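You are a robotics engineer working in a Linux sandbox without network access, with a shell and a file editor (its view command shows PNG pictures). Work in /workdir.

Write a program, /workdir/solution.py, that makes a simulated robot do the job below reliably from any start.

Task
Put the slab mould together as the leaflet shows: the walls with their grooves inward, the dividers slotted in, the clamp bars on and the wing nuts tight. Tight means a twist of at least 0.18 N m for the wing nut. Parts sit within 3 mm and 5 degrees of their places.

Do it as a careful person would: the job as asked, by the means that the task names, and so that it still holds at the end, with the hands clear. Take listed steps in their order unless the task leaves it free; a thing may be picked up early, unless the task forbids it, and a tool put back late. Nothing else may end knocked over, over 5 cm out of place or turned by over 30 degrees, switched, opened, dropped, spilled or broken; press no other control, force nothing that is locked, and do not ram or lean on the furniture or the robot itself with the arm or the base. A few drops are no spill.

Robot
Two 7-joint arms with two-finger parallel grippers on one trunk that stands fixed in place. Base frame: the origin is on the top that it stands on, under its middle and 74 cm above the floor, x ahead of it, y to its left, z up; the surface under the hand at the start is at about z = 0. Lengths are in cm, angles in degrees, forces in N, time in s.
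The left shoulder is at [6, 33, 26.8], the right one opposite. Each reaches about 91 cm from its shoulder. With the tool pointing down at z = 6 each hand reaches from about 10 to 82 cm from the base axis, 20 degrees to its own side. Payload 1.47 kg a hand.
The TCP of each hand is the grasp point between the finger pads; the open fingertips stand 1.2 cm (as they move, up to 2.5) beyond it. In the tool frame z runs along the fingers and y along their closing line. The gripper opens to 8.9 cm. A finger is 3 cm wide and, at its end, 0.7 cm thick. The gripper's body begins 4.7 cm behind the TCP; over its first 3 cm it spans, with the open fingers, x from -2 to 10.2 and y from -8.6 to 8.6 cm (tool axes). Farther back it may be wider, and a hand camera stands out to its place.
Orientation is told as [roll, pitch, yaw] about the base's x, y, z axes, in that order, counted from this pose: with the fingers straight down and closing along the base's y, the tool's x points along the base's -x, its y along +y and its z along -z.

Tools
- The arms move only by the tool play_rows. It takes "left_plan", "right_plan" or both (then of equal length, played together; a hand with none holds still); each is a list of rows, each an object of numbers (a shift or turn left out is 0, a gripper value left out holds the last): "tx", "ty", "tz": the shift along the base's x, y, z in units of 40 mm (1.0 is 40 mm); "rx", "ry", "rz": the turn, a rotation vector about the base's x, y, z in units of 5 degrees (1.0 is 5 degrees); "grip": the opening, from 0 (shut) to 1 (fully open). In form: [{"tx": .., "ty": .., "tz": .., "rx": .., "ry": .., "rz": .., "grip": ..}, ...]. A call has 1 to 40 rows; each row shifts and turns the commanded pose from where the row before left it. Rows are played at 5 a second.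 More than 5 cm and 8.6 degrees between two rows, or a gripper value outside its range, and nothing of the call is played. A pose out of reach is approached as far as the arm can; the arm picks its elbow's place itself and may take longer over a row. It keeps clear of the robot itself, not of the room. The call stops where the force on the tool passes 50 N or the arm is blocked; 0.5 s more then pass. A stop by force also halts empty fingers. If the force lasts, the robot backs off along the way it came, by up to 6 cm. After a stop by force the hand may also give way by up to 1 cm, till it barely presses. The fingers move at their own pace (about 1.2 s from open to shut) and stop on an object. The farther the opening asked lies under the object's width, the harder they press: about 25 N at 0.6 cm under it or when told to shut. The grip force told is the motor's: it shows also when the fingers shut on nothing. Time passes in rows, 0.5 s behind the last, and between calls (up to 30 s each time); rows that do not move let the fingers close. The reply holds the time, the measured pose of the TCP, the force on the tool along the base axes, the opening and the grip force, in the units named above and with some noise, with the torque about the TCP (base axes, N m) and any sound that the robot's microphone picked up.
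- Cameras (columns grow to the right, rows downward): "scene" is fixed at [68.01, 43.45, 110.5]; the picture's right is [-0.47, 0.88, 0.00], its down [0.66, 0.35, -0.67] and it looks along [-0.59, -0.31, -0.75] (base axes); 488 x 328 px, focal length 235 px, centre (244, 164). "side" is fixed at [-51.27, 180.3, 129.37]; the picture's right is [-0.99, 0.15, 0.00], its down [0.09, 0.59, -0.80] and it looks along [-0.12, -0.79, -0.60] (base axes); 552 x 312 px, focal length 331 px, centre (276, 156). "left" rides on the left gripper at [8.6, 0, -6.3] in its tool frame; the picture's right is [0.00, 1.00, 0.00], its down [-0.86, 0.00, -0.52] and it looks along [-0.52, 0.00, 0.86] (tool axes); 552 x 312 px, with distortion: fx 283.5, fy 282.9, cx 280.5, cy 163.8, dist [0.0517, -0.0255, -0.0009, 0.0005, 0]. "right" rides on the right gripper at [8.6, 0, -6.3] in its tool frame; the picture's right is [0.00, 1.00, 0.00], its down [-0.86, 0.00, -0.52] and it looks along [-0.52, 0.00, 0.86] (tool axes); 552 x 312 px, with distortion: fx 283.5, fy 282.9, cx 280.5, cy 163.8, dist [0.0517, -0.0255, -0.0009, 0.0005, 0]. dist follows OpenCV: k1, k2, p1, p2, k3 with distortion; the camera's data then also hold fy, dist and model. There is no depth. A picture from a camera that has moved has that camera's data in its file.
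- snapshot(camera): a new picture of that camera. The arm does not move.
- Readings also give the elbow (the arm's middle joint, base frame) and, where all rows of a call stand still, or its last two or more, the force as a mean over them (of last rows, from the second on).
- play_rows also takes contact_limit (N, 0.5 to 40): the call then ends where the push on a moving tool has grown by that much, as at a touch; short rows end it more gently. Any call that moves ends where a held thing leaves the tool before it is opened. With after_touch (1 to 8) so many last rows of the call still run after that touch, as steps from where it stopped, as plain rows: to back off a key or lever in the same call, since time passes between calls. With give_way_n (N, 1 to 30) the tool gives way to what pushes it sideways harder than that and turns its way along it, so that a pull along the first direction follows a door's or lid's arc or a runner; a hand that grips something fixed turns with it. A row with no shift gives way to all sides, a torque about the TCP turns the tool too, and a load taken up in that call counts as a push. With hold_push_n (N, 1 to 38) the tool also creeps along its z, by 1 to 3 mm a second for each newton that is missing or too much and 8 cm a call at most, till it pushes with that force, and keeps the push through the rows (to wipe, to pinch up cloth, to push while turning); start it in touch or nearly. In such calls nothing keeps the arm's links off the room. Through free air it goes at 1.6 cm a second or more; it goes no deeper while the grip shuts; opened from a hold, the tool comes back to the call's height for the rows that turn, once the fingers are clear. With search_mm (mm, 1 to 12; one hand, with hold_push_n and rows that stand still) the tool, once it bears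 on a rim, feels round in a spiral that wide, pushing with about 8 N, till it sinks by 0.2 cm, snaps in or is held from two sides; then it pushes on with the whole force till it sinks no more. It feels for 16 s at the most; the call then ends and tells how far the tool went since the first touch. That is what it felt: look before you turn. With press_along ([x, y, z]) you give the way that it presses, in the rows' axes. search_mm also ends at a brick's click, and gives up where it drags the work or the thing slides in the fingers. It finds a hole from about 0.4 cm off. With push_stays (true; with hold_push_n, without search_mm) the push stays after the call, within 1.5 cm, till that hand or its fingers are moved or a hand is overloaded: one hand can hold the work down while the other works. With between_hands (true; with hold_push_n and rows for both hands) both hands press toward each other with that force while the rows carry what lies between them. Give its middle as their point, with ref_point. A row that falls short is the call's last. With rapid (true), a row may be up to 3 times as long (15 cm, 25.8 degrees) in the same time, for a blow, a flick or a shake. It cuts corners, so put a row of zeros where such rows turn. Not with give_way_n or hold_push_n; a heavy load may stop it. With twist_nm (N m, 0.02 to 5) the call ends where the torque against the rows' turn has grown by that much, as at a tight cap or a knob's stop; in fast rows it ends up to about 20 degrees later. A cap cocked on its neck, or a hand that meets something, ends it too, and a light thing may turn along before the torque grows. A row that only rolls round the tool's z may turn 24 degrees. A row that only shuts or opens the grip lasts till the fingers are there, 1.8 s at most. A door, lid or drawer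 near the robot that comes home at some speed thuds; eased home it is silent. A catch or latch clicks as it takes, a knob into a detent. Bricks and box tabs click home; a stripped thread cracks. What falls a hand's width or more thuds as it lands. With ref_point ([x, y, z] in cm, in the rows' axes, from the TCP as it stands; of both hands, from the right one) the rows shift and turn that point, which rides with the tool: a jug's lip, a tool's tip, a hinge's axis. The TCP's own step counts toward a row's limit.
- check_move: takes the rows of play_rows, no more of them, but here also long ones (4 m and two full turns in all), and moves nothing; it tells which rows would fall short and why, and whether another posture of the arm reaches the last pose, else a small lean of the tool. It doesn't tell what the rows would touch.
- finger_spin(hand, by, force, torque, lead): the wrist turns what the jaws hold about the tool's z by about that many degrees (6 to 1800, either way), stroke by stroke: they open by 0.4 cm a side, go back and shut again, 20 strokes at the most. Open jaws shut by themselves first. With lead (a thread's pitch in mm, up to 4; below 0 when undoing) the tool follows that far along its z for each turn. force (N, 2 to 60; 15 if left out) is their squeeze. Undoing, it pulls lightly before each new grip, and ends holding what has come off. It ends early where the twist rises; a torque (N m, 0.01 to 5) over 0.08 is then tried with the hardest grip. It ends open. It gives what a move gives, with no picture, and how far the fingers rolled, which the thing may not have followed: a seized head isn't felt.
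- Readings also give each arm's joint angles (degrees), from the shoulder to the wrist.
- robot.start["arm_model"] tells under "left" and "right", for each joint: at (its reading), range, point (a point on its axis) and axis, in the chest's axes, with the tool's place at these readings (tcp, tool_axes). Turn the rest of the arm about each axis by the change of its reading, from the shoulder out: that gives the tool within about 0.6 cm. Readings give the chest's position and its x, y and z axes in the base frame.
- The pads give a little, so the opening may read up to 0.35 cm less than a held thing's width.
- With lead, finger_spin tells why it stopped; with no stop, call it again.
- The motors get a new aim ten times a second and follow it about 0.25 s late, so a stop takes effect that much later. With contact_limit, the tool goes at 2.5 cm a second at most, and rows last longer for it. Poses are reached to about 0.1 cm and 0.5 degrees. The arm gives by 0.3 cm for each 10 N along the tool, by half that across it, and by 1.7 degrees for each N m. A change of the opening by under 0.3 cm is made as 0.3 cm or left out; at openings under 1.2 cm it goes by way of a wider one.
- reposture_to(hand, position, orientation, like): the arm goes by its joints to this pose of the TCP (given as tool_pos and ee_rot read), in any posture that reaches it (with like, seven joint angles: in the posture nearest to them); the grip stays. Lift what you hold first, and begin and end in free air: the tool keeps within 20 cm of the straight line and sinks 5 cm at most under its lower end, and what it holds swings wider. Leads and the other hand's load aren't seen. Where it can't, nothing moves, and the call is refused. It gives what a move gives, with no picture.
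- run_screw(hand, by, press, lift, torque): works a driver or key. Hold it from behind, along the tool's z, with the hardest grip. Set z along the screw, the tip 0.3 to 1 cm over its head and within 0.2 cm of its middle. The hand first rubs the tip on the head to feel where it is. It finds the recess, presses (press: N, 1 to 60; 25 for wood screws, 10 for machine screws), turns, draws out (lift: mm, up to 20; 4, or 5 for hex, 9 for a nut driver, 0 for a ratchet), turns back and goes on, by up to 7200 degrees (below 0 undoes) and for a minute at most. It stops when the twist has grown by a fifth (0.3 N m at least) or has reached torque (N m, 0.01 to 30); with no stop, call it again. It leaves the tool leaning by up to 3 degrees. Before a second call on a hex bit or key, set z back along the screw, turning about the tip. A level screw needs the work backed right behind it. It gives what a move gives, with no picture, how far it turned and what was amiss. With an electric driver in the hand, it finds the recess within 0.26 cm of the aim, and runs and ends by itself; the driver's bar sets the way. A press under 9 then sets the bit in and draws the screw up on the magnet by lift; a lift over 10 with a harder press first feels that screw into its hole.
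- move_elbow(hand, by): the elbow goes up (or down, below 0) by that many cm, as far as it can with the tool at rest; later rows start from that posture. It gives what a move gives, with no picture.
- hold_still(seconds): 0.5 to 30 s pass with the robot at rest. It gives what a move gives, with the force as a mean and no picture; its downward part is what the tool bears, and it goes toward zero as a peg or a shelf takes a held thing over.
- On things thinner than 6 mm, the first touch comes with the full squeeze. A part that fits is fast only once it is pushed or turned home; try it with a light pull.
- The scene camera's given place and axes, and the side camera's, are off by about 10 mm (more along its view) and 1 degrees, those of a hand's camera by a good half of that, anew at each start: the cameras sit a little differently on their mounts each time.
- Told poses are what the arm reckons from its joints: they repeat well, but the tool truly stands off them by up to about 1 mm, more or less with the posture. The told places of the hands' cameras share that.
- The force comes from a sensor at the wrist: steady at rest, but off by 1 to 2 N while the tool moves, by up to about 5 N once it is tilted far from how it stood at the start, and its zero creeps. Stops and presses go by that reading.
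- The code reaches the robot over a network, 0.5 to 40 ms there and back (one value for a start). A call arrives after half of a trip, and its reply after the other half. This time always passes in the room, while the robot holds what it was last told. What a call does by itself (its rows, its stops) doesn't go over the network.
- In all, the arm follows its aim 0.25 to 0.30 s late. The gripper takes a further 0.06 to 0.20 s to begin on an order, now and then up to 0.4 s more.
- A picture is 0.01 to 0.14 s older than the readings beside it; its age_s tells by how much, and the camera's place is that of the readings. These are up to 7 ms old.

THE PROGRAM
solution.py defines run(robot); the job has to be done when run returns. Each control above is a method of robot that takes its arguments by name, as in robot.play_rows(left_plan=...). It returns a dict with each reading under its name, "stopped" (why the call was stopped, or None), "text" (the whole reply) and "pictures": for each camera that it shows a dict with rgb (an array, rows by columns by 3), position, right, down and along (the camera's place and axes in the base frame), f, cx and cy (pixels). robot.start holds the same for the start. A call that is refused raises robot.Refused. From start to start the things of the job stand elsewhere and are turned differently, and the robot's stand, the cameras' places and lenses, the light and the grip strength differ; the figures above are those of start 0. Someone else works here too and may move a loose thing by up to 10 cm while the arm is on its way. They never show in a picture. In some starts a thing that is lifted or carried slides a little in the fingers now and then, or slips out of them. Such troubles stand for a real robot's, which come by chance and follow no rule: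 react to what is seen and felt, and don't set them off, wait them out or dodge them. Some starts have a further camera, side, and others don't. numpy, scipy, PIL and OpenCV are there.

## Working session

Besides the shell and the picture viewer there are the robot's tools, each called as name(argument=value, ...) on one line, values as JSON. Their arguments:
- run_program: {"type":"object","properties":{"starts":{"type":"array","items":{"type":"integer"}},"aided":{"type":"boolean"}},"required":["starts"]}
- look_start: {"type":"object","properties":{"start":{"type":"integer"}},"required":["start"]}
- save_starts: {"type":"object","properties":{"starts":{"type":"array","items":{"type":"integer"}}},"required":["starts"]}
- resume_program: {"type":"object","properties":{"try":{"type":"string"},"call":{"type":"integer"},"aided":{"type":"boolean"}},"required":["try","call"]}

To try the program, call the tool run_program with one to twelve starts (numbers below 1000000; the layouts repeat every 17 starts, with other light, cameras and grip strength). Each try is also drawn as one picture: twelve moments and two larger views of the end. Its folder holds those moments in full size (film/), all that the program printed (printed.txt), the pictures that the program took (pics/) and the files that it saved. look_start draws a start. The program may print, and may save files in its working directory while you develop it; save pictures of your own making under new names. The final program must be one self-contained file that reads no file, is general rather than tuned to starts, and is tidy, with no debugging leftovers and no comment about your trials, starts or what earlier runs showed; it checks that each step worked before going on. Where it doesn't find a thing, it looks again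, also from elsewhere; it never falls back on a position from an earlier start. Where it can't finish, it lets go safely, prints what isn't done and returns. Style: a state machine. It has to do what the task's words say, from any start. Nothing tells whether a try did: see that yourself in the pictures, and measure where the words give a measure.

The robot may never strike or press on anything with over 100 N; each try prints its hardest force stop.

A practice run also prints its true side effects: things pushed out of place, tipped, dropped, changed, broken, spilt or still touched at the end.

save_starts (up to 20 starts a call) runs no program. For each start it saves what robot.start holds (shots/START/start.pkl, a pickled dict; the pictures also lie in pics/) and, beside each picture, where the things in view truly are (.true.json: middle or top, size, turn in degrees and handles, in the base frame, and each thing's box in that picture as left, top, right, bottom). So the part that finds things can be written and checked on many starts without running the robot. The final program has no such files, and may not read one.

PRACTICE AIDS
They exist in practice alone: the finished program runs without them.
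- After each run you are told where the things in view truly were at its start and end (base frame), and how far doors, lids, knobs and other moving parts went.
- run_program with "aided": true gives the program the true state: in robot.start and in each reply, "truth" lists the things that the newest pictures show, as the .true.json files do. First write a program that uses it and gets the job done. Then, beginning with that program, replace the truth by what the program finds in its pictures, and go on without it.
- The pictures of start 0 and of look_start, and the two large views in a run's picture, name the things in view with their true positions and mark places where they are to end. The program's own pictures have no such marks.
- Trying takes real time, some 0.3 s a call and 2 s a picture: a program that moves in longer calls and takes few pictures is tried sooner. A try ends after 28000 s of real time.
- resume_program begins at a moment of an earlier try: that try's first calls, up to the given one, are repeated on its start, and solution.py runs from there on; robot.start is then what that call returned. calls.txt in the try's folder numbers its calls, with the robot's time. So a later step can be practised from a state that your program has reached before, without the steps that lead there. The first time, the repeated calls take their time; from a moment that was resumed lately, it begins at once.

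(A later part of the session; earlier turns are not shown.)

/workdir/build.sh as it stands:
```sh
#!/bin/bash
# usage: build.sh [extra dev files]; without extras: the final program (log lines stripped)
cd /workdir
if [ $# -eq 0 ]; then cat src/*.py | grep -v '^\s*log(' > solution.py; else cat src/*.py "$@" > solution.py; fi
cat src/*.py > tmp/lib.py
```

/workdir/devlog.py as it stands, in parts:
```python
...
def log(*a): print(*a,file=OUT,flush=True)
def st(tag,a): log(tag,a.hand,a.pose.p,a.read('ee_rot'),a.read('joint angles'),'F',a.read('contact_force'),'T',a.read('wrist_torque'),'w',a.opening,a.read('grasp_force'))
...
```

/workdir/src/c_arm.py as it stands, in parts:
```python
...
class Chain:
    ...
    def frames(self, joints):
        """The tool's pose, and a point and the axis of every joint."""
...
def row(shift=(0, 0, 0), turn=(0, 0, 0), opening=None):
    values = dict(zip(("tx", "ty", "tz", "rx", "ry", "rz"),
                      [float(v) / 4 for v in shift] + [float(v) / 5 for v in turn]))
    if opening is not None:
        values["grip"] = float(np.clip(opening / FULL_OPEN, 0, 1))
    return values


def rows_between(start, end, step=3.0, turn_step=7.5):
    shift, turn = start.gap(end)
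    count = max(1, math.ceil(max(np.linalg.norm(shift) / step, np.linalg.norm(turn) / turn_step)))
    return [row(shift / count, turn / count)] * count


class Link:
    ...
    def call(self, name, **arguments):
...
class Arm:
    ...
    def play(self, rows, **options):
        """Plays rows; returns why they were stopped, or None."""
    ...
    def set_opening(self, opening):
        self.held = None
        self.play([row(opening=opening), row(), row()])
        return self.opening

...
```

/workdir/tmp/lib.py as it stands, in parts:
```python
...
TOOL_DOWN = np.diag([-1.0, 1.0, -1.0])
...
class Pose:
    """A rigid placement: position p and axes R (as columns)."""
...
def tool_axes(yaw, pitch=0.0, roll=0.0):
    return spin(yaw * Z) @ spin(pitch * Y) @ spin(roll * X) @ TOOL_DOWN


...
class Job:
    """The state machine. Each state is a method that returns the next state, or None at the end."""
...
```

```bash
cd /workdir && grep -v reposture runs/015_start0/out.txt | cut -c1-230 | sed -n '20,250p'
```

```text
  standing clamp bar 0.71 1.00 [ 32.954 -32.499   0.752] 0.1
    notches [0.13, 0.13]
  standing clamp bar 0.58 0.94 [ 32.949 -37.693   0.765] 0.1
    notches [0.13, 0.13]
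   nut? 0.55 q 0.78 [7.971 6.398 0.9  ] [7.989 6.266 0.537] 6
   nut? 0.52 q 0.78 [36.471 36.898  0.9  ] [36.806 36.764  0.527] 6
   nut? 0.46 q 0.70 [45.221 34.898  0.9  ] [45.423 34.573  0.483] 5
   nut? 0.46 q 0.77 [44.971  7.648  0.9  ] [44.744  7.735  0.57 ] 6
  eyes [array([ 0.098,  0.215, -0.25 ,  0.217, -0.017,  0.074]), array([-0.017,  0.145,  0.453, -0.632,  0.27 ,  0.563])] [np.float64(0.97), np.float64(1.0), np.float64(1.0), np.float64(1.0), np.float64(1.0), np.float64(0.95), np.
  found long wall [35.925 19.933  3.28 ] -180.0
   found long wall [35.929 14.944  3.275] -180.0
   found short wall [35.918 29.934  3.284] 180.0
   found short wall [35.915 24.94   3.282] 180.0
   found one-slot divider [ 35.938 -27.658   2.957] 0.1
   found two-slot divider [ 35.83  -20.23    2.958] 0.0
   found one-slot divider [ 35.933 -23.933   2.962] 0.1
   found clamp bar [ 32.951 -32.499   1.358] 0.0
   found clamp bar [ 32.943 -37.695   1.367] 0.1
   found wing nut [7.989 6.266 0.537] 51.6
   found wing nut [36.806 36.764  0.527] 65.9
   found wing nut [44.744  7.735  0.57 ] -144.5
   found wing nut [45.423 34.573  0.483] 53.1

== choose call 113 real 148 clock 225.6 shot 32
  plan long wall [35.929 14.944  3.275] [('right', array([ 1.6  , -0.   ,  4.825]), array([ 0.,  0., -1.]), np.float64(0.3), array([ 0. , -8.8,  2. ]), 0)] [] None
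== hover call 113 real 149 clock 225.6 shot 32
   refit q 1.00 0.98 [189.  47.] [-0.012  0.036  0.013  0.    -0.     0.012] [0.01  0.002 0.012 0.    0.    0.021]
  relocated [35.941 14.909  3.288] [ 0.012 -0.036  0.013] [-0.     0.     0.012]
== pick_up call 117 real 161 clock 252.8 shot 33
  down False (array([-0.04 , -0.024,  0.052]), array([-0.037, -0.033, -0.168]))
  gripped 1.19 1.2 (array([-0.   , -0.044, -0.048]), array([-0.037, -0.033, -0.168]))
== carry call 122 real 167 clock 261.5 shot 33
== line_up call 122 real 167 clock 261.5 shot 33
   refit q 0.72 0.82 [71.  9.] [ 0.036  0.078  0.     0.    -0.     0.134] [0.005 0.005 0.    0.    0.    0.049]
  mould q 1.00 n 462 [-0.009  0.02   0.015  0.033  0.043  0.016] [0.004 0.005 0.007 0.048 0.031 0.028]
   singles [('base', np.float64(1.0), 462, [-0.0, -0.0, -0.002])]
  rest True -0.018 (array([ 0. , -0.6,  0.9]), array([0.03, 0.07, 0.02]))
   refit q 0.99 0.91 [71.  9.] [ 0.009 -0.035  0.    -0.    -0.     0.087] [0.005 0.005 0.    0.    0.    0.046]
  mould q 1.00 n 111 [ 0.004 -0.035  0.023  0.007 -0.001 -0.002] [0.006 0.006 0.012 0.067 0.066 0.044]
   singles [('base', np.float64(1.0), 111, [-0.0, -0.001, 0.002])]
  line up (array([0.013, 0.027, 0.008]), array([ 0.002,  0.1  , -0.002]))
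   refit q 0.99 0.91 [71.  9.] [ 0.002  0.001  0.    -0.    -0.    -0.001] [0.005 0.005 0.    0.    0.    0.045]
  mould q 1.00 n 111 [ 0.004  0.008  0.014  0.008  0.002 -0.004] [0.006 0.006 0.012 0.067 0.066 0.044]
   singles [('base', np.float64(1.0), 111, [0.0, -0.0, -0.002])]
  line up (array([ 0.012,  0.02 , -0.001]), array([ 0.002,  0.1  , -0.008]))
== seat call 137 real 185 clock 280.2 shot 36
   peck [0. 0. 0.] [-0.006 -0.011  1.064] 0.01
     at -0.46 [0.003 0.02  0.344]
   pressed [0. 0.] -0.0 [array([0.097, 0.201, 0.1  ]), array([-0.041,  0.049,  0.02 ])]
== let_go call 142 real 192 clock 288.6 shot 36
  mould q 0.89 n 699 [-0.009 -0.004  0.045  0.096 -0.024 -0.081] [0.004 0.003 0.006 0.02  0.031 0.016]
   singles [('base', np.float64(0.86), 458, [0.002, 0.009, 0.073]), ('long ', np.float64(0.98), 235, [-0.013, -0.002, -0.012])]
     long wall [-0.027 -0.015  0.   ] -0.08

== choose call 146 real 196 clock 293.5 shot 37
  plan long wall [35.925 19.933  3.28 ] [('left', array([-1.6  ,  0.   ,  4.825]), array([ 0.,  0., -1.]), np.float64(0.0), array([0. , 8.8, 2. ]), 0)] [] None
== hover call 146 real 196 clock 293.5 shot 37
   refit q 1.00 0.98 [195.  47.] [ 0.03   0.028 -0.002  0.    -0.     0.052] [0.01  0.003 0.012 0.    0.    0.022]
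  relocated [35.895 19.905  3.278] [-0.03  -0.028 -0.002] [-0.     0.     0.052]
== pick_up call 157 real 213 clock 322.7 shot 38
  down False (array([-0.068, -0.033, -0.055]), array([ 0.077, -0.076,  0.074]))
  gripped 1.19 1.2 (array([-0.068, -0.033, -0.055]), array([ 0.077, -0.076,  0.074]))
== carry call 162 real 220 clock 331.4 shot 38
== line_up call 162 real 220 clock 331.4 shot 38
   refit q 0.76 0.60 [78. 18.] [-0.032 -0.046  0.     0.    -0.     0.21 ] [0.005 0.006 0.    0.    0.    0.049]
  mould q 1.00 n 360 [ 0.106 -0.015  0.078  0.008 -0.106  0.09 ] [0.005 0.005 0.008 0.055 0.042 0.034]
   singles [('base', np.float64(1.0), 226, [0.002, 0.005, -0.008]), ('long ', np.float64(1.0), 134, [-0.014, 0.001, 0.074])]
  rest True -0.063 (array([ 0. , -0.4,  0.3]), array([ 0.06,  0.03, -0.02]))
   refit q 0.83 0.40 [78. 18.] [-0.008 -0.001 -0.     0.    -0.    -0.076] [0.008 0.005 0.    0.    0.    0.045]
  mould q 0.98 n 109 [-0.033  0.027 -0.005 -0.001 -0.013  0.024] [0.008 0.009 0.016 0.067 0.068 0.054]
   singles [('base', np.float64(0.99), 109, [-0.0, 0.0, -0.001]), ('long ', np.float64(0.0), 0, [0.0, 0.0, 0.0])]
  line up (array([ 0.037, -0.047, -0.093]), array([-0.003, -0.2  ,  0.074]))
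   refit q 0.91 0.75 [78. 18.] [ 0.026  0.011 -0.     0.    -0.    -0.047] [0.006 0.005 0.    0.    0.    0.044]
  mould q 1.00 n 107 [-0.022 -0.002  0.016  0.01   0.004 -0.024] [0.008 0.009 0.016 0.067 0.068 0.052]
   singles [('base', np.float64(1.0), 107, [0.0, 0.0, 0.001]), ('long ', np.float64(0.0), 0, [0.0, 0.0, 0.0])]
  line up (array([-0.01 , -0.026,  0.018]), array([-0.195,  0.303,  0.097]))
== seat call 185 real 251 clock 363.6 shot 41
   peck [0. 0. 0.] [-0.016  0.006  1.134] 0.0
     at -0.57 [ 0.005 -0.004  0.234]
   pressed [0. 0.] 0.06 [array([-0.095, -0.401,  0.7  ]), array([ 0.101, -0.079,  0.   ])]
== let_go call 195 real 264 clock 377.9 shot 41
  mould q 0.88 n 620 [ 0.024  0.004  0.066 -0.114 -0.11   0.025] [0.006 0.003 0.008 0.026 0.042 0.018]
   singles [('base', np.float64(0.86), 297, [0.011, -0.013, -0.051]), ('long ', np.float64(0.98), 249, [0.033, -0.01, -0.047]), ('long ', np.float64(0.99), 74, [0.022, -0.017, -0.082])]
     long wall [-0.056  0.027  0.   ] 0.00
      long wall [-0.031 -0.02   0.   ] -0.03

== choose call 199 real 268 clock 383.2 shot 42
  plan short wall [35.915 24.94   3.282] [('right', array([ 1.5  , -0.   ,  4.825]), array([ 0.,  0., -1.]), np.float64(0.3), array([-9.,  0.,  2.]), 0)] [] None
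== hover call 199 real 269 clock 383.2 shot 42
   refit q 1.00 0.98 [139.  46.] [-0.013  0.052 -0.013 -0.     0.     0.123] [0.005 0.003 0.009 0.    0.    0.03 ]
  relocated [35.929 24.888  3.269] [ 0.014 -0.052 -0.013] [ 0.    -0.     0.123]
== pick_up call 212 real 290 clock 421.1 shot 43
  down False (array([ 0.006,  0.05 , -0.058]), array([ 0.099,  0.021, -0.184]))
  gripped 1.19 1.2 (array([ 0.016,  0.03 , -0.068]), array([-0.001,  0.02 , -0.184]))
   TROUBLE the short wall slipped out of the right hand
     from [  56.7   44.8   10.5   77.7   -9.3   59.4 -111.2] goal [34.38 24.9  12.69] [  64.079   40.804    0.      75.201   -0.683   65.016 -115.902]
     at right [34.45 24.92 12.7 ] [-1.2 -0.1  0.3] [  56.3   41.5   11.4   74.9   -9.    65.6 -111.5] F [-0.5 -0.3  0.9] T [ 0.04 -0.09  0.  ] w 0.0 19.9
      ight_elbow: [17.99, -13.09, 45.3] | right joints allow a turn about the tool's z of: [310.0, -70.0] | chest position: [0.01, 0.0, 26.81] | chest axes: [[1.0, 0.0, 0.0], [0.0, 1.0, 0.0], [0.0, 0.0, 1.0]] | stopped in row 3 (r
== search_near call 217 real 296 clock 430.0 shot 43
    notches [np.float64(-0.0), np.float64(0.72), np.float64(-0.0), np.float64(0.72)]
   stray 0.77 q 1.00 0.99 overlap -1.04 [35.531 24.856  3.303] [ 0.001 -0.001 -1.   ] [0.005 0.022 0.005 0.514 0.05  0.032]
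    notches [np.float64(-0.02), 0.13, np.float64(-0.02), 0.13]
   stray 0.50 q 0.34 0.29 overlap -3.16 [35.525 23.722  5.507] [ 0.005 -0.834 -0.552] [0.014 0.008 0.01  0.146 0.126 0.096]
    notches [np.float64(-0.03), 0.13, np.float64(-0.02), 0.13]
   stray 0.50 q 0.34 0.26 overlap -3.15 [35.524 23.722  5.507] [ 0.004 -0.834 -0.552] [0.014 0.008 0.01  0.144 0.126 0.096]
    notches [np.float64(-0.03), 0.13, np.float64(-0.02), 0.13]
   stray 0.49 q 0.34 0.28 overlap -3.15 [35.523 23.723  5.505] [ 0.004 -0.834 -0.552] [0.014 0.008 0.01  0.145 0.125 0.096]
    notches [np.float64(0.0), 0.13, np.float64(0.0), 0.13]
   stray 0.46 q 0.55 0.09 overlap 1.68 [40.711 36.57   0.832] [ 0.001 -0.843 -0.538] [0.053 0.007 0.008 0.128 0.101 0.075]
    notches [np.float64(0.02), np.float64(-0.02), np.float64(0.02), np.float64(-0.02)]
   stray 0.46 q 0.34 0.32 overlap -0.13 [32.251 29.162  8.523] [-0.003 -0.339 -0.941] [0.01  0.017 0.004 0.411 0.054 0.046]
  find short wall [34.45 24.92  2.  ] [(array([35.531, 24.856,  3.303]), array([ 0.001, -0.001, -1.   ]))]
== choose call 239 real 330 clock 475.5 shot 47
  plan short wall [35.531 24.856  3.303] [('right', array([ 1.5  , -0.   ,  4.825]), array([ 0.,  0., -1.]), np.float64(0.3), array([-9.,  0.,  2.]), 0)] [] None
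== hover call 239 real 330 clock 475.5 shot 47
   refit q 1.00 0.98 [139.  46.] [-0.015  0.021 -0.037  0.     0.     0.023] [0.005 0.003 0.009 0.    0.    0.031]
  relocated [35.547 24.835  3.266] [ 0.016 -0.021 -0.037] [-0.    -0.     0.023]
== pick_up call 251 real 351 clock 513.5 shot 48
  down False (array([ 0.004,  0.02 , -0.011]), array([ 0.077, -0.161, -0.244]))
  gripped 1.19 1.2 (array([ 0.004,  0.02 , -0.021]), array([ 0.077, -0.161, -0.244]))
== carry call 256 real 357 clock 522.4 shot 48
== line_up call 256 real 357 clock 522.4 shot 48
   refit q 0.80 0.95 [42. 18.] [-0.052  0.009  0.    -0.    -0.     0.085] [0.002 0.009 0.    0.    0.    0.098]
  mould q 0.99 n 474 [-0.097  0.013  0.027  0.063  0.079  0.001] [0.004 0.005 0.005 0.03  0.03  0.019]
   singles [('base', np.float64(0.99), 175, [-0.003, -0.009, 0.007]), ('long ', np.float64(1.0), 161, [0.003, -0.002, 0.162]), ('long ', np.float64(0.98), 138, [0.005, -0.014, -0.14])]
  rest True -0.057 (array([-1. , -0.2,  0.9]), array([ 0.06, -0.11,  0.02]))
   refit q 0.92 0.95 [42. 18.] [ 0.018 -0.035  0.    -0.    -0.    -0.012] [0.002 0.008 0.    0.    0.    0.088]
  mould q 0.98 n 192 [-0.039 -0.033  0.047 -0.005 -0.021  0.024] [0.004 0.007 0.006 0.047 0.039 0.029]
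   singles [('base', np.float64(0.96), 116, [0.001, -0.009, -0.028]), ('long ', np.float64(0.0), 0, [0.0, 0.0, 0.0]), ('long ', np.float64(1.0), 75, [-0.0, 0.009, 0.107])]
  line up (array([-0.007,  0.03 ,  0.009]), array([ 0.   , -0.   ,  0.223]))
   refit q 0.92 0.95 [42. 18.] [ 0.011  0.013  0.    -0.    -0.    -0.061] [0.002 0.007 0.    0.    0.    0.078]
  mould q 0.98 n 189 [ 0.027 -0.     0.027  0.014  0.023 -0.004] [0.004 0.007 0.006 0.047 0.039 0.027]
   singles [('base', np.float64(0.97), 115, [-0.001, 0.006, 0.012]), ('long ', np.float64(0.0), 0, [0.0, 0.0, 0.0]), ('long ', np.float64(1.0), 74, [0.0, -0.003, -0.029])]
  line up (array([-0.002,  0.009,  0.009]), array([-0.1  ,  0.001, -0.019]))
== seat call 285 real 390 clock 559.6 shot 51
   peck [0. 0. 0.] [-0.    -0.013  5.338] 0.02
     at -0.56 [-0.01  -0.013  4.438]
   pressed [0. 0.] 0.03 [array([-0.31 ,  0.897,  1.1  ]), array([-0.11 ,  0.019,  0.   ])]
== let_go call 289 real 402 clock 572.5 shot 51
  mould q 0.91 n 576 [-0.023  0.012  0.059  0.039 -0.005 -0.1  ] [0.003 0.006 0.007 0.039 0.02  0.019]
   singles [('base', np.float64(0.89), 194, [0.015, 0.013, 0.068]), ('long ', np.float64(1.0), 157, [-0.031, 0.0, -0.144]), ('long ', np.float64(1.0), 85, [0.033, 0.0, 0.009]), ('short', np.float64(1.0), 143, [0.051, -0.013, -0.02
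     long wall [-0.029  0.025 -0.   ] -0.04
      long wall [-0.011 -0.031 -0.   ] -0.14
      short wall [-0.064 -0.051 -0.   ] 0.03

== choose call 293 real 405 clock 577.7 shot 52
  plan short wall [35.918 29.934  3.284] [('right', array([ 1.5  , -0.   ,  4.825]), array([ 0.,  0., -1.]), np.float64(2.4), array([9., 0., 2.]), 0)] [] None
== hover call 293 real 405 clock 577.7 shot 52
   refit q 1.00 0.98 [139.  46.] [ 0.017  0.207 -0.033 -0.    -0.     0.333] [0.005 0.003 0.01  0.    0.    0.031]
  relocated [35.901 29.727  3.251] [-0.017 -0.207 -0.033] [0.    0.    0.333]
== pick_up call 297 real 410 clock 586.0 shot 53
  down False (array([ 0.003, -0.083, -0.04 ]), array([0.226, 0.198, 0.188]))
  gripped 1.19 1.2 (array([ 0.003, -0.093, -0.04 ]), array([0.126, 0.198, 0.188]))
== carry call 302 real 416 clock 595.0 shot 53
== line_up call 302 real 416 clock 595.0 shot 53
   refit q 0.77 0.95 [42. 18.] [ 0.038 -0.003 -0.     0.     0.     0.079] [0.002 0.01  0.    0.    0.    0.116]
  mould q 0.99 n 393 [ 0.032 -0.005  0.042 -0.011 -0.016  0.041] [0.004 0.006 0.006 0.036 0.038 0.02 ]
   singles [('base', np.float64(0.94), 89, [0.01, 0.014, -0.173]), ('long ', np.float64(0.99), 127, [0.007, -0.008, -0.067]), ('long ', np.float64(1.0), 138, [-0.01, 0.006, 0.119]), ('short', np.float64(1.0), 59, [0.008, -0.008, 0
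  rest True -0.069 (array([-1.1, -0.1,  0.4]), array([ 0.02, -0.16,  0.01]))
   refit q 0.77 0.95 [42. 18.] [ 0.011  0.026 -0.    -0.     0.    -0.119] [0.002 0.008 0.    0.    0.    0.09 ]
  mould q 0.90 n 168 [-0.003 -0.031  0.034 -0.057  0.02   0.026] [0.005 0.007 0.007 0.045 0.045 0.038]
   singles [('base', np.float64(0.86), 66, [0.003, -0.001, 0.007]), ('long ', np.float64(0.88), 76, [0.001, 0.008, 0.097]), ('long ', np.float64(1.0), 26, [0.001, -0.002, -0.041]), ('short', np.float64(0.25), 5, [-0.0, -0.013, -0.
  line up (array([-0.021,  0.063,  0.002]), array([0.101, 0.099, 0.104]))
   refit q 0.77 0.95 [43. 18.] [ 0.023 -0.035  0.    -0.     0.    -0.097] [0.002 0.008 0.    0.    0.    0.086]
  mould q 0.94 n 188 [ 0.027  0.033  0.036 -0.035  0.008  0.009] [0.004 0.007 0.006 0.044 0.042 0.031]
   singles [('base', np.float64(0.93), 72, [0.001, 0.0, 0.003]), ('long ', np.float64(0.94), 95, [0.001, 0.001, 0.012]), ('long ', np.float64(1.0), 22, [0.0, -0.002, -0.036]), ('short', np.float64(0.2), 4, [-0.0, -0.006, -0.013])]
  line up (array([ 0.007, -0.037,  0.054]), array([ 0.1  , -0.001,  0.113]))
== seat call 323 real 450 clock 629.6 shot 56
   peck [0. 0. 0.] [0.03  0.021 5.241] 0.09
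     at -0.46 [ 0.039 -0.009  4.539]
   pressed [0. 0.] -0.03 [array([ 0.81 , -0.891,  1.3  ]), array([ 0.128,  0.151, -0.02 ])]
== let_go call 331 real 466 clock 646.8 shot 56
  mould q 0.93 n 515 [0.016 0.001 0.028 0.044 0.003 0.043] [0.003 0.006 0.005 0.033 0.021 0.019]
   singles [('base', np.float64(0.83), 145, [-0.002, 0.035, 0.008]), ('long ', np.float64(1.0), 86, [0.009, -0.026, -0.228]), ('long ', np.float64(1.0), 131, [-0.017, 0.002, -0.066]), ('short', np.float64(0.99), 142, [-0.033, -0.0
     long wall [-0.082  0.002  0.   ] -0.07
      long wall [-0.024 -0.074  0.   ] -0.01
      short wall [-0.034 -0.066  0.   ] 0.30
      short wall [-0.109 -0.13   0.   ] 0.26

== choose call 335 real 470 clock 652.0 shot 57
  plan two-slot divider [ 35.83  -20.23    2.958] [('left', array([-1.5  ,  0.   ,  4.188]), array([ 0.,  0., -1.]), np.float64(0.2), array([0. , 0. , 2.6]), 0)] [] None
== hover call 335 real 470 clock 652.0 shot 57
   refit q 0.91 0.53 [124.  28.] [ 0.142  0.018  0.021 -0.    -0.    -0.066] [0.01  0.003 0.019 0.    0.    0.036]
  relocated [ 35.972 -20.212   2.978] [0.142 0.018 0.021] [ 0.    -0.    -0.066]
== pick_up call 348 real 488 clock 688.1 shot 58
  down False (array([ 0.001,  0.03 , -0.035]), array([-0.363, -0.041,  0.263]))
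  gripped 0.41 0.4 (array([ 0.001,  0.03 , -0.015]), array([-0.363, -0.041,  0.263]))
== carry call 353 real 496 clock 697.0 shot 58
== line_up call 353 real 496 clock 697.0 shot 58
   refit q 0.85 0.60 [44.  8.] [-0.01  -0.002  0.    -0.     0.     0.065] [0.005 0.008 0.    0.    0.    0.087]
  mould q 0.97 n 587 [ 0.036 -0.041  0.013 -0.008 -0.001 -0.091] [0.004 0.003 0.004 0.038 0.029 0.019]
   singles [('base', np.float64(0.0), 0, [0.0, 0.0, 0.0]), ('long ', np.float64(1.0), 195, [0.0, -0.004, 0.161]), ('long ', np.float64(1.0), 193, [-0.005, -0.006, 0.045]), ('short', np.float64(1.0), 60, [0.0, -0.007, 0.046]), ('sh
  rest True -0.08 (array([-0.2, -0.6,  0.8]), array([ 0.09, -0.06,  0.02]))
   refit q 0.74 0.55 [44.  9.] [ 0.049 -0.01   0.    -0.     0.    -0.02 ] [0.005 0.008 0.    0.    0.    0.088]
  mould q 0.95 n 418 [ 0.073 -0.005 -0.002 -0.007 -0.036  0.007] [0.005 0.003 0.003 0.043 0.033 0.02 ]
   singles [('base', np.float64(0.0), 0, [0.0, 0.0, 0.0]), ('long ', np.float64(1.0), 154, [-0.003, -0.006, -0.037]), ('long ', np.float64(1.0), 151, [0.003, -0.004, 0.047]), ('short', np.float64(0.0), 0, [0.0, 0.0, 0.0]), ('short
  line up (array([-0.005, -0.021, -0.005]), array([ 0.1  , -0.001,  0.01 ]))
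   refit q 0.74 0.55 [44.  9.] [ 0.012 -0.001  0.    -0.     0.    -0.008] [0.005 0.008 0.    0.    0.    0.088]
  mould q 0.96 n 418 [ 0.014  0.    -0.001 -0.011 -0.057 -0.012] [0.005 0.003 0.003 0.044 0.033 0.02 ]
   singles [('base', np.float64(0.7), 16, [0.0, -0.024, 0.051]), ('long ', np.float64(1.0), 154, [-0.004, -0.006, -0.013]), ('long ', np.float64(0.99), 151, [0.005, -0.004, 0.034]), ('short', np.float64(0.0), 0, [0.0, 0.0, 0.0]), 
  line up (array([-0.004, -0.025, -0.003]), array([ 0.1  , -0.001, -0.003]))
== seat call 365 real 526 clock 717.6 shot 61
   peck [0. 0. 0.] [ 0.006 -0.018  4.723] 0.0
     at -0.22 [-0.034 -0.018  4.183]
   peck [0.   0.06 0.  ] [0.005 0.062 4.673] 0.0
     at -0.54 [0.053 0.013 3.856]
   pressed [0. 0.] 0.09 [array([0.293, 0.504, 1.1  ]), array([-0.06 , -0.011,  0.03 ])]
== let_go call 376 real 554 clock 739.3 shot 61
  mould q 0.95 n 551 [-0.082  0.019  0.007 -0.043 -0.127 -0.015] [0.004 0.003 0.003 0.031 0.023 0.02 ]
   singles [('base', np.float64(0.0), 0, [0.0, 0.0, 0.0]), ('long ', np.float64(1.0), 109, [-0.009, 0.009, 0.063]), ('long ', np.float64(1.0), 118, [0.003, -0.013, -0.059]), ('short', np.float64(1.0), 123, [-0.001, -0.004, -0.156]
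     long wall [-0.066  0.036 -0.   ] 0.06
      long wall [-0.034 -0.074 -0.   ] 0.00
      short wall [-0.032 -0.049 -0.   ] 0.14
      short wall [-0.121 -0.072 -0.   ] 0.15
      two-slot divider [-0.179 -0.052 -0.   ] 0.11

== choose call 380 real 558 clock 744.4 shot 62
  plan one-slot divider [ 35.933 -23.933   2.962] [('left', array([-2.4  ,  0.   ,  4.188]), array([ 0.,  0., -1.]), np.float64(0.1), array([-2.87,  0.  ,  2.6 ]), 180)] [] None
== hover call 380 real 559 clock 744.4 shot 62
   refit q 1.00 0.90 [134.   8.] [-0.047 -0.001 -0.002  0.    -0.    -0.082] [0.011 0.003 0.022 0.    0.    0.037]
  relocated [ 35.886 -23.934   2.96 ] [-0.047 -0.001 -0.002] [ 0.    -0.    -0.082]
== pick_up call 385 real 567 clock 758.0 shot 63
  down False (array([0.014, 0.011, 0.126]), array([ 0.062, -0.258, -0.113]))
  gripped 0.41 0.4 (array([0.014, 0.021, 0.106]), array([ 0.062, -0.258, -0.113]))
== carry call 390 real 574 clock 767.0 shot 63
== line_up call 390 real 574 clock 767.0 shot 63
   refit q 0.90 0.86 [36.  5.] [-0.05  -0.033  0.    -0.     0.     0.02 ] [0.006 0.008 0.    0.    0.    0.112]
  mould q 0.96 n 932 [-0.001 -0.002 -0.02   0.065 -0.03   0.023] [0.003 0.003 0.004 0.023 0.03  0.014]
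   singles [('base', np.float64(0.96), 158, [-0.026, -0.004, 0.099]), ('long ', np.float64(1.0), 249, [0.007, 0.005, -0.112]), ('long ', np.float64(1.0), 135, [-0.004, 0.003, 0.023]), ('short', np.float64(1.0), 125, [0.001, -0.021
  rest False -0.728 (array([-0.5, -1.1,  4.2]), array([ 0.37, -0.08,  0.01]))
   TROUBLE the one-slot divider did not meet the mould
```

```bash
cd /workdir && cat > lg.sh <<'E'
#!/bin/bash
# compact log: lg.sh RUN [from-call] [grep -v pattern]
sed -e 's/np.float64(\([^)]*\))/\1/g; s/array(\(\[[^]]*\]\))/\1/g; s/  */ /g; s/\[ /[/g; s/ ,/,/g; s/ \]/]/g' runs/$1/out.txt | awk -v c=${2:-0} '/^== /{on=($4>=c)} on' | grep -v -E "reposture|notches|singles|standing|^ ?$|^== carry${3:+|$3}" | cut -c1-${W:-200}
E
chmod +x lg.sh; ./lg.sh 015_start0 390 "mould q|refit" | head -90
```

```text
== line_up call 390 real 574 clock 767.0 shot 63
 rest False -0.728 ([-0.5, -1.1, 4.2], [0.37, -0.08, 0.01])
 TROUBLE the one-slot divider did not meet the mould
== regroup call 397 real 589 clock 781.1 shot 64
== line_up call 398 real 592 clock 784.4 shot 64
 rest False -0.915 ([-0.8, 0.1, 4.], [0.37, -0.07, 0.05])
 TROUBLE the one-slot divider did not meet the mould
== regroup call 404 real 603 clock 793.9 shot 65
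== line_up call 405 real 606 clock 797.1 shot 65
 rest True 0.106 ([-0.7, -0.1, 1.3], [-0.06, -0.07, 0.])
 line up ([0.012, -0.096, 0.023], [-0.001, -0.1, 0.083])
 line up ([0.025, 0.018, -0.003], [0.099, -0.101, 0.162])
== seat call 435 real 636 clock 831.8 shot 68
 peck [0. 0. 0.] [-0.02 0.041 4.71] 0.04
 at -0.54 [-0.02 0.041 3.86]
 pressed [0. 0.] 2.12 [[-0.203, 0.298, 1.6], [-0.009, -0.08, 0.03]]
 pressed [0.09 0.] -0.08 [[-0.107, 0.599, 1.3], [-0.08, -0.001, 0.02]]
== let_go call 455 real 669 clock 863.0 shot 68
 long wall [-0.062 -0.013 -0.] -0.39
 long wall [-0.057 -0.102 -0.] -0.02
 short wall [0.008 -0.109 -0.] -0.20
 short wall [-0.084 -0.064 -0.] -0.20
 two-slot divider [-0.132 -0.069 -0.] -0.13
 one-slot divider [-0.072 -0.038 -0.] 0.04
== choose call 459 real 672 clock 868.2 shot 69
 plan one-slot divider [35.938 -27.658 2.957] [('left', [-2.4, 0., 4.188], [0., 0., -1.], 0.2, [2.87, 0., 2.6], 180)] [] None
== hover call 459 real 673 clock 868.2 shot 69
 relocated [35.892 -27.652 2.951] [-0.046 0.006 -0.006] [0. -0. -0.04]
== pick_up call 463 real 677 clock 876.3 shot 70
 down False ([0.06, 0.051, -0.013], [-0.116, 0.243, 0.036])
 gripped 0.41 0.4 ([0.06, 0.041, -0.013], [-0.116, 0.243, 0.036])
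== line_up call 468 real 683 clock 885.4 shot 70
 rest True -0.029 ([-0.4, -0.7, 1.9], [0.17, -0.05, 0.02])
 line up ([-0.003, 0.035, 0.032], [0.401, 0.096, 0.162])
 line up ([-0.006, -0.015, 0.043], [-0.1, 0.001, -0.034])
== seat call 490 real 711 clock 914.2 shot 73
 peck [0. 0. 0.] [-0.015 -0.005 4.727] 0.03
 at -0.43 [0.022 0.015 3.972]
 pressed [0. 0.] -0.03 [[-0.604, 0.394, 1.4], [-0.039, -0.08, 0.03]]
== let_go call 494 real 723 clock 926.3 shot 73
 long wall [-0.047 0.002 -0.] -0.19
 long wall [-0.036 -0.095 -0.] -0.19
 short wall [0.004 -0.054 -0.] -0.07
 short wall [-0.083 -0.044 -0.] -0.02
 two-slot divider [-0.127 0.005 -0.] -0.06
 one-slot divider [-0.034 -0.046 -0.] 0.22
 one-slot divider [-0.077 -0.009 -0.] 0.15
== choose call 498 real 726 clock 931.4 shot 74
 plan clamp bar [32.951 -32.499 1.358] [('left', [-4.6, 0., 2.724], [0., 0., -1.], 0.1, [-9., 0., 7.], 180)] [] None
== hover call 498 real 727 clock 931.4 shot 74
 relocated [32.947 -32.522 1.374] [-0.004 -0.023 0.017] [-0. -0. 0.074]
== pick_up call 502 real 732 clock 940.1 shot 75
 down False ([0.148, 0.042, -0.051], [0.155, -0.086, 0.222])
 gripped 2.21 2.2 ([0.118, 0.022, -0.041], [0.155, -0.086, 0.222])
== line_up call 507 real 738 clock 949.0 shot 75
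 TROUBLE the left hand did not arrive: it fell short
 from [63.4 55.7 15.7 54.5 -13.5 71.7 -103.3] goal [37.649 -9.051 14.611] [53.042 15.594 0. 111.259 0.068 53.067 -37.674]
 at left [28.22 -32.59 13.44] [0.3 0.2 -0.1] [63.6 54.6 16. 51.7 -13.3 75.5 -103.6] F [-0.3 -0.7 0.7] T [0.09 -0.02 0.03] w 2.21 24.6
 pper_width: 8.87 | right_grasp_force: 0.0 | right_joint angles: [-74.8, -31.2, -7.7, 126.9, -3.6, 84.1, 4.2] | right_elbow: [2.5, -22.81, 54.62] | left joints allow a turn about the tool's z of: [80.
== regroup call 508 real 739 clock 950.0 shot 75
== line_up call 509 real 739 clock 950.8 shot 75
 TROUBLE the left hand did not arrive: it fell short
 from [63.7 54.6 16. 51.5 -13.3 75.7 -103.6] goal [37.649 -9.051 14.611] [53.042 15.594 0. 111.259 0.068 53.067 -37.674]
 at left [28.26 -32.57 13.53] [0.3 0.1 -0.1] [63.7 54.6 16. 51.5 -13.3 75.7 -103.6] F [-0.2 -0.7 0.8] T [0.08 -0.01 0.03] w 2.21 25.1
 pper_width: 8.87 | right_grasp_force: 0.1 | right_joint angles: [-74.8, -31.2, -7.7, 126.9, -3.6, 84.1, 4.2] | right_elbow: [2.5, -22.81, 54.62] | left joints allow a turn about the tool's z of: [80.
== regroup call 510 real 740 clock 951.6 shot 75
== line_up call 511 real 741 clock 952.4 shot 75
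 TROUBLE the left hand did not arrive: it fell short
 from [63.7 54.6 16. 51.5 -13.3 75.7 -103.6] goal [37.649 -9.051 14.611] [53.042 15.594 0. 111.259 0.068 53.067 -37.674]
 at left [28.26 -32.57 13.53] [0.3 0.1 -0.1] [63.7 54.6 16. 51.5 -13.3 75.7 -103.6] F [-0.4 -0.5 0.9] T [0.07 -0.03 0.03] w 2.21 24.8
 pper_width: 8.87 | right_grasp_force: 0.1 | right_joint angles: [-74.8, -31.2, -7.7, 126.9, -3.6, 84.1, 4.2] | right_elbow: [2.5, -22.81, 54.62] | left joints allow a turn about the tool's z of: [80.
== regroup call 512 real 741 clock 953.2 shot 75
== line_up call 513 real 742 clock 954.0 shot 75
 TROUBLE the left hand did not arrive: it fell short
 from [63.7 54.6 16. 51.5 -13.3 75.7 -103.6] goal [37.649 -9.051 14.611] [53.042 15.594 0. 111.259 0.068 53.067 -37.674]
 at left [28.25 -32.57 13.53] [0.3 0.1 -0.1] [63.7 54.6 16. 51.5 -13.3 75.7 -103.6] F [-0.4 -0.5 0.9] T [0.05 -0.03 0.02] w 2.21 24.6
 pper_width: 8.87 | right_grasp_force: 0.0 | right_joint angles: [-74.8, -31.2, -7.7, 126.9, -3.6, 84.1, 4.2] | right_elbow: [2.5, -22.81, 54.62] | left joints allow a turn about the tool's z of: [80.
== regroup call 514 real 743 clock 954.8 shot 75
== line_up call 515 real 743 clock 955.6 shot 75
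 TROUBLE the left hand did not arrive: it fell short
 from [63.7 54.6 16. 51.5 -13.3 75.7 -103.6] goal [37.649 -9.051 14.611] [53.042 15.594 0. 111.259 0.068 53.067 -37.674]
 at left [28.26 -32.57 13.53] [0.3 0.1 -0.1] [63.7 54.6 16. 51.5 -13.3 75.7 -103.6] F [-0.4 -0.4 0.9] T [0.05 -0.03 0.03] w 2.21 25.6
 pper_width: 8.87 | right_grasp_force: 0.0 | right_joint angles: [-74.8, -31.2, -7.7, 126.9, -3.6, 84.1, 4.2] | right_elbow: [2.5, -22.81, 54.62] | left joints allow a turn about the tool's z of: [80.
== regroup call 516 real 744 clock 956.5 shot 75
== line_up call 517 real 745 clock 957.2 shot 75
 TROUBLE the left hand did not arrive: it fell short
 from [63.7 54.6 16. 51.5 -13.3 75.7 -103.6] goal [37.649 -9.051 14.611] [53.042 15.594 0. 111.259 0.068 53.067 -37.674]
 at left [28.26 -32.57 13.53] [0.3 0.1 -0.1] [63.7 54.6 16. 51.5 -13.3 75.7 -103.6] F [-0.3 -0.4 0.9] T [0.05 -0.01 0.03] w 2.21 25.0
 pper_width: 8.87 | right_grasp_force: 0.1 | right_joint angles: [-74.8, -31.2, -7.7, 126.9, -3.6, 84.1, 4.2] | right_elbow: [2.5, -22.81, 54.62] | left joints allow a turn about the tool's z of: [80.
== regroup call 518 real 745 clock 958.0 shot 75
```

View /workdir/runs/015_start0/film.png

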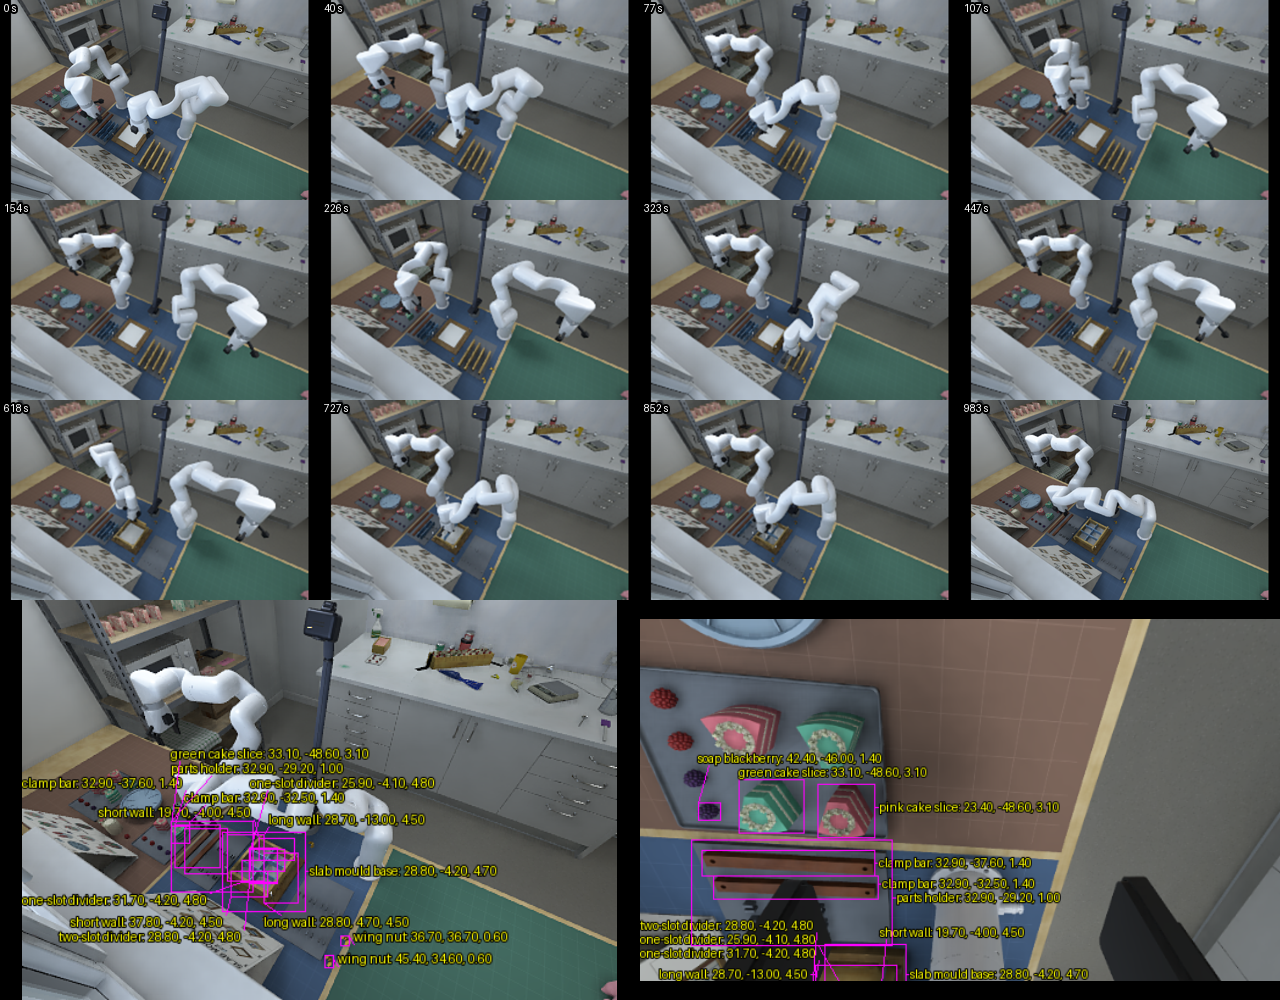

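```bash
cd /workdir && sed -n '505,512p' runs/015_start0/calls.txt | cut -c1-300; grep -A3 "fell short" runs/015_start0/out.txt | sed -n 4p; ./lg.sh 015_start2 0 "mould q|refit|line up|relocated|down|gripped|wall \[|divider \[|nut\?|^== (hover|pick_up|seat|let_go|regroup)" | head -80
```

```text
505 946.2 s play_rows
506 947.8 s play_rows
507 949.0 s play_rows
508 950.0 s play_rows
509 950.8 s play_rows
510 951.6 s play_rows
511 952.4 s play_rows
512 953.2 s play_rows
      pper_width: 8.87 | right_grasp_force: 0.0 | right_joint angles: [-74.8, -31.2, -7.7, 126.9, -3.6, 84.1, 4.2] | right_elbow: [2.5, -22.81, 54.62] | left joints allow a turn about the tool's z of: [80.0, -300.0] | chest position: [0.01, 0.0, 26.81] | chest axes: [[1.0, 0.0, 0.0], [0.0, 1.0, 0.0], [0.0, 0.0, 1.0]]
== look_around call 0 real 0 clock 0.0 shot 0
== calibrate call 25 real 21 clock 33.2 shot 10
 calibrate [0.28505964503927844, 0.9473074696004632] [29.466 -2.264 0.026] 95.50534694976089 [[-0.005, 0.131, -0.285, -0.46, 0.729, -0.565], [-0.218, -0.134, -1.184, -0.101, 0.115, -0.289]]
== survey call 80 real 89 clock 149.5 shot 24
 eyes [[0.006, 0.144, -0.273, -0.432, 0.708, -0.529], [-0.244, -0.123, -1.177, -0.067, 0.161, -0.297]] [0.95, 0.95, 0.97, 0.91, 1.0, 0.9, 0.86, 0.92, 0.94, 0.9] base [29.462 -2.267 0.016] 95.490473361
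 found clamp bar [31.721 -32.76 1.367] 2.6
 found clamp bar [31.955 -37.959 1.355] 2.7
 found wing nut [19.867 36.811 0.835] -58.7
 found wing nut [43.364 36.49 0.721] 81.0
 found wing nut [9.923 15.6 0.515] -153.6
 found wing nut [3.389 19.729 0.718] 85.2
== choose call 119 real 156 clock 241.3 shot 32
== line_up call 128 real 176 clock 276.8 shot 33
 rest True -0.011 ([0., -0.2, 0.7], [-0.06, 0.03, 0.01])
 peck [0. 0. 0.] [0.014 -0.02 1.122] -0.03
 at -0.55 [0.029 0.008 0.245]
 pressed [0. 0.] 0.02 [[0.36, -0.437, -0.2], [0.027, -0.033, 0.]]
== choose call 146 real 200 clock 303.6 shot 37
== line_up call 155 real 213 clock 321.4 shot 38
 rest True -0.032 ([0.2, 0.2, -0.4], [0., 0.02, 0.01])
 peck [0. 0. 0.] [0.016 0.01 1.066] 0.08
 at -0.47 [0.025 -0.001 0.326]
 pressed [0. 0.] 0.04 [[-0.369, 0.337, 0.2], [-0.062, 0.086, 0.02]]
== choose call 181 real 244 clock 357.4 shot 42
== line_up call 190 real 256 clock 374.4 shot 43
 rest True -0.004 ([0.5, 0.1, 1.1], [0., -0.09, 0.])
 peck [0. 0. 0.] [-0.025 -0.011 5.301] 0.06
 at -0.52 [-0.003 0.017 4.481]
 pressed [0. 0.] 0.01 [[0.01, 0.099, -0.1], [-0.027, 0.033, 0.02]]
== choose call 211 real 290 clock 411.3 shot 47
== line_up call 227 real 313 clock 449.1 shot 48
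 rest True -0.082 ([0.6, -0.1, -0.6], [0.02, 0.07, 0.04])
 peck [0. 0. 0.] [-0.01 0.01 5.356] 0.07
 at -0.39 [-0.063 -0.049 4.61]
 pressed [0. 0.] 0.02 [[0.258, -0.428, 0.4], [-0.046, 0.145, -0.06]]
== choose call 247 real 350 clock 485.9 shot 52
== line_up call 256 real 362 clock 500.9 shot 53
 rest True -0.137 ([1., -1.5, 1.2], [-0.05, -0.01, -0.01])
 peck [0. 0. 0.] [-0.026 0.002 4.671] 0.02
 at -0.51 [0.003 -0.011 3.891]
 pressed [0. 0.] 0.04 [[0.061, -0.408, 0.4], [0.048, -0.025, 0.04]]
== choose call 278 real 408 clock 538.0 shot 57
== line_up call 287 real 420 clock 555.7 shot 58
 rest True -0.011 ([0.5, 0.3, 0.1], [-0.03, 0.1, 0.01])
 peck [0. 0. 0.] [0.011 0.01 4.694] 0.01
 at -0.46 [0.009 -0.01 3.944]
 pressed [0. 0.] 0.0 [[-0.131, 0.716, 0.1], [0.029, -0.013, 0.03]]
== choose call 326 real 480 clock 615.9 shot 62
== line_up call 337 real 494 clock 638.5 shot 63
 rest True 0.059 ([0.4, -0.1, 0.], [0.01, 0., 0.02])
 peck [0. 0. 0.] [-0.01 0.021 4.734] 0.01
 at -0.54 [-0.04 0.017 3.864]
 pressed [0. 0.] -0.03 [[-0.527, -0.25, 1.4], [-0.011, -0.109, 0.02]]
== choose call 365 real 540 clock 685.0 shot 67
 plan clamp bar [31.721 -32.76 1.367] [('left', [-4.6, 0., 2.724], [0., 0., -1.], 0.0, [-9., 0., 7.], 180)] [] None
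== line_up call 374 real 555 clock 706.0 shot 68
 rest True -0.059 ([0.5, 0.2, -0.2], [-0.01, 0.1, 0.02])
 peck [0. 0. 0.] [0.004 -0.014 2.682] 0.01
 at -0.52 [0.021 0.007 1.88]
 pressed [0. 0.] -0.02 [[0.398, -0.039, -0.1], [0.007, 0.07, 0.03]]
 clamp bar [0.015 0.016 0.] 0.12
== choose call 410 real 599 clock 755.3 shot 72
 plan clamp bar [31.955 -37.959 1.355] [('right', [7., -0., 2.724], [0., 0., -1.], 0.8, [9., 0., 7.], 180)] [] None
== line_up call 424 real 617 clock 788.9 shot 73
 rest True 0.065 ([0.2, 0.1, 0.5], [-0.04, -0.05, 0.])
 peck [0. 0. 0.] [0.016 -0.001 2.646] 0.01
 at -0.45 [0.013 -0.03 1.946]
 pressed [0. 0.] -0.02 [[0.1, -0.01, 0.3], [0.01, -0.001, 0.01]]
 clamp bar [0.007 -0.095 -0.] 0.12
 clamp bar [-0.047 0.107 0.] -0.13
== choose call 462 real 661 clock 843.1 shot 77
 plan wing nut [43.364 36.49 0.721] [('left', [-0.124, 1.403, -0.275], [0.055, -0.879, 0.474], 0.6, None, 0), ('right', [0., 0., 3.787], [0., 0., -1.], 0.1, [9., -11., 8.2], 270)] [[40.019, 29.147, 9.
== hand_over call 477 real 682 clock 879.0 shot 78
 TROUBLE no free way was found for the right hand
== hand_over call 482 real 696 clock 894.1 shot 78
 TROUBLE no free way was found for the right hand
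== hand_over call 485 real 705 clock 902.4 shot 78
 TROUBLE no free way was found for the right hand
== hand_over call 488 real 714 clock 910.6 shot 78
 TROUBLE no free way was found for the right hand
```

```bash
cd /workdir && cat > exp6.py <<'E'
def run(robot):
    job=Job(robot); L,R=job.arms; link=L.link
    def go(a,j):
        j=np.array(j,float); p=a.chain.frames(j)[0]
        link.call('reposture_to',hand=a.hand,position=p.p.tolist(),orientation=Rotation.from_matrix(p.R@TOOL_DOWN).as_euler('xyz',degrees=True).tolist(),like=j.tolist()); st('go',a)
    def txt(t): log('   ',' | '.join(l for l in t.split('\n') if not l.startswith(('left_','right_','chest','clock')))[:900])
    log(L.chain.limits.T, R.chain.limits.T)
    go(R,[-74.8,-31.2,-7.7,126.9,-3.6,84.1,4.2])
    L.set_opening(2.2)
    go(L,[53.042,-5.594,0.,111.259,0.068,73.067,-97.674])
    for g in ([32,-25,18],[30,-30,14],[28.22,-32.59,10.5]):
        p=Pose(g,tool_axes(0)); rows=rows_between(L.pose,p)
        L.play(rows+[row()]); txt(link.reading['text']); st('at',L)
    rows=[row(1.0*Z)]*8
    txt(robot.check_move(left_plan=rows)['text'])
    L.play(rows+[row()]); txt(link.reading['text']); st('at',L)
    link.call('snapshot',camera='scene')
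E
./build.sh devlog.py exp6.py
```

```text
(no output)
```

run_program(starts=[0])

```text
start 0: the program ran to its end; ended at 14 s after 9 calls; force stops 0; side effects: none; picture: runs/016_start0/film.png
truly, at the start (base frame, cm): slab mould base middle [28.8, -4.2, 4.7], turned 179.0 degrees; long wall middle [35.9, 20.0, 3.3], turned -180.0 degrees; short wall middle [35.9, 30.0, 3.3], turned -180.0 degrees; one-slot divider middle [35.9, -23.9, 3.0], turned -180.0 degrees; clamp bar middle [32.9, -32.4, 1.4], turned -180.0 degrees; long wall middle [35.9, 15.0, 3.3], turned -180.0 degrees; short wall middle [35.9, 25.0, 3.3], turned -180.0 degrees; one-slot divider middle [35.9, -27.6, 3.0], turned -180.0 degrees; clamp bar middle [32.9, -37.6, 1.4], turned -180.0 degrees; two-slot divider middle [35.9, -20.2, 3.0], turned -180.0 degrees; wing nut middle [45.4, 34.6, 0.6], turned 52.0 degrees; wing nut middle [44.7, 7.8, 0.6], turned -144.0 degrees; wing nut middle [36.7, 36.7, 0.6], turned 69.0 degrees; parts holder middle [32.9, -29.2, 1.0], turned -90.0 degrees; leaflet middle [58.6, -2.1, 13.3], turned -90.0 degrees; parts holder middle [32.9, 22.5, 1.0], turned -90.0 degrees
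truly, at the end (base frame, cm): slab mould base middle [28.8, -4.2, 4.7], turned 179.0 degrees; long wall middle [35.9, 20.0, 3.3], turned -180.0 degrees; short wall middle [35.9, 30.0, 3.3], turned -180.0 degrees; one-slot divider middle [35.9, -23.9, 3.0], turned -180.0 degrees; clamp bar middle [32.9, -32.4, 1.4], turned -180.0 degrees; long wall middle [35.9, 15.0, 3.3], turned -180.0 degrees; short wall middle [35.9, 25.0, 3.3], turned -180.0 degrees; one-slot divider middle [35.9, -27.6, 3.0], turned -180.0 degrees; clamp bar middle [32.9, -37.6, 1.4], turned -180.0 degrees; two-slot divider middle [35.9, -20.2, 3.0], turned -180.0 degrees; wing nut middle [45.4, 34.6, 0.6], turned 52.0 degrees; wing nut middle [44.7, 7.8, 0.6], turned -144.0 degrees; wing nut middle [36.7, 36.7, 0.6], turned 69.0 degrees; parts holder middle [32.9, -29.2, 1.0], turned -90.0 degrees; pink cake slice middle [23.4, -48.6, 3.1], turned 90.0 degrees; green cake slice middle [33.1, -48.6, 3.1], turned 90.0 degrees
```

```bash
cd /workdir && cat runs/016_start0/out.txt | cut -c1-900
```

```text
[[-175. -116. -175.   -3. -175.  -95. -175.]
 [ 175.  118.  175.  181.  175.  178.  175.]] [[-175. -116. -175.   -3. -175.  -95. -175.]
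 [ 175.  118.  175.  181.  175.  178.  175.]]
go right [  8.83 -64.79  34.01] [-0.5  0.1 94.8] [-72.6 -31.6  -9.3 127.1  -4.4  84.    5.2] F [0.3 0.  0. ] T [0.01 0.04 0.  ] w 8.87 0.0
go left [33.36 -3.44 30.19] [-1.1  0.  29.4] [ 52.2  -5.5   0.8 111.    0.3  73.4 -97.7] F [ 0.1 -0.1 -0.1] T [0.03 0.   0.  ] w 2.21 0.0
    left joints allow a turn about the tool's z of: [70.0, -310.0]
at left [ 31.99 -25.04  18.04] [-0.1  0.1 -0.1] [  59.2   35.6    9.5   75.6   -5.8   69.2 -111.1] F [ 0.  -0.3  0.5] T [0.05 0.   0.01] w 2.21 0.0
    left joints allow a turn about the tool's z of: [70.0, -300.0]
at left [ 30.06 -29.99  13.95] [-0.1  0.1 -0.1] [  63.4   47.1    9.7   63.2   -7.4   70.2 -107.5] F [-0.1 -0.3 -0.2] T [ 0.05 -0.01 -0.01] w 2.21 0.1
    left joints allow a turn about the tool's z of: [80.0, -300.0]
at left [ 28.18 -32.58  10.51] [ 0.1 -0.4 -0.1] [  66.5   54.4    9.5   56.    -8.6   70.1 -105. ] F [-0.3 -0.4 -0.2] T [ 0.07 -0.04  0.  ] w 2.21 0.1
    left hand would fall short: row 4, 5, 6, 7, 8 (row 4: the arm would meet the other arm; short by 0.9 cm and 0.0 degrees; no clear posture reaches the last pose from here; it does with the tool turned by [-21.0, 21.0, 0.0] degrees about the base axes)
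    left hand out of reach, approached as far as the arm can: row 4 (row 4: the arm would meet the other arm; short by 0.9 cm and 0.0 degrees) | left joints allow a turn about the tool's z of: [80.0, -300.0]
at left [ 28.2  -32.56  13.69] [ 0.1 -0.4 -0.1] [  66.6   53.3    9.8   52.9   -8.6   74.4 -105.3] F [-0.1  0.  -0.2] T [ 0.01 -0.01  0.  ] w 2.21 0.0
```

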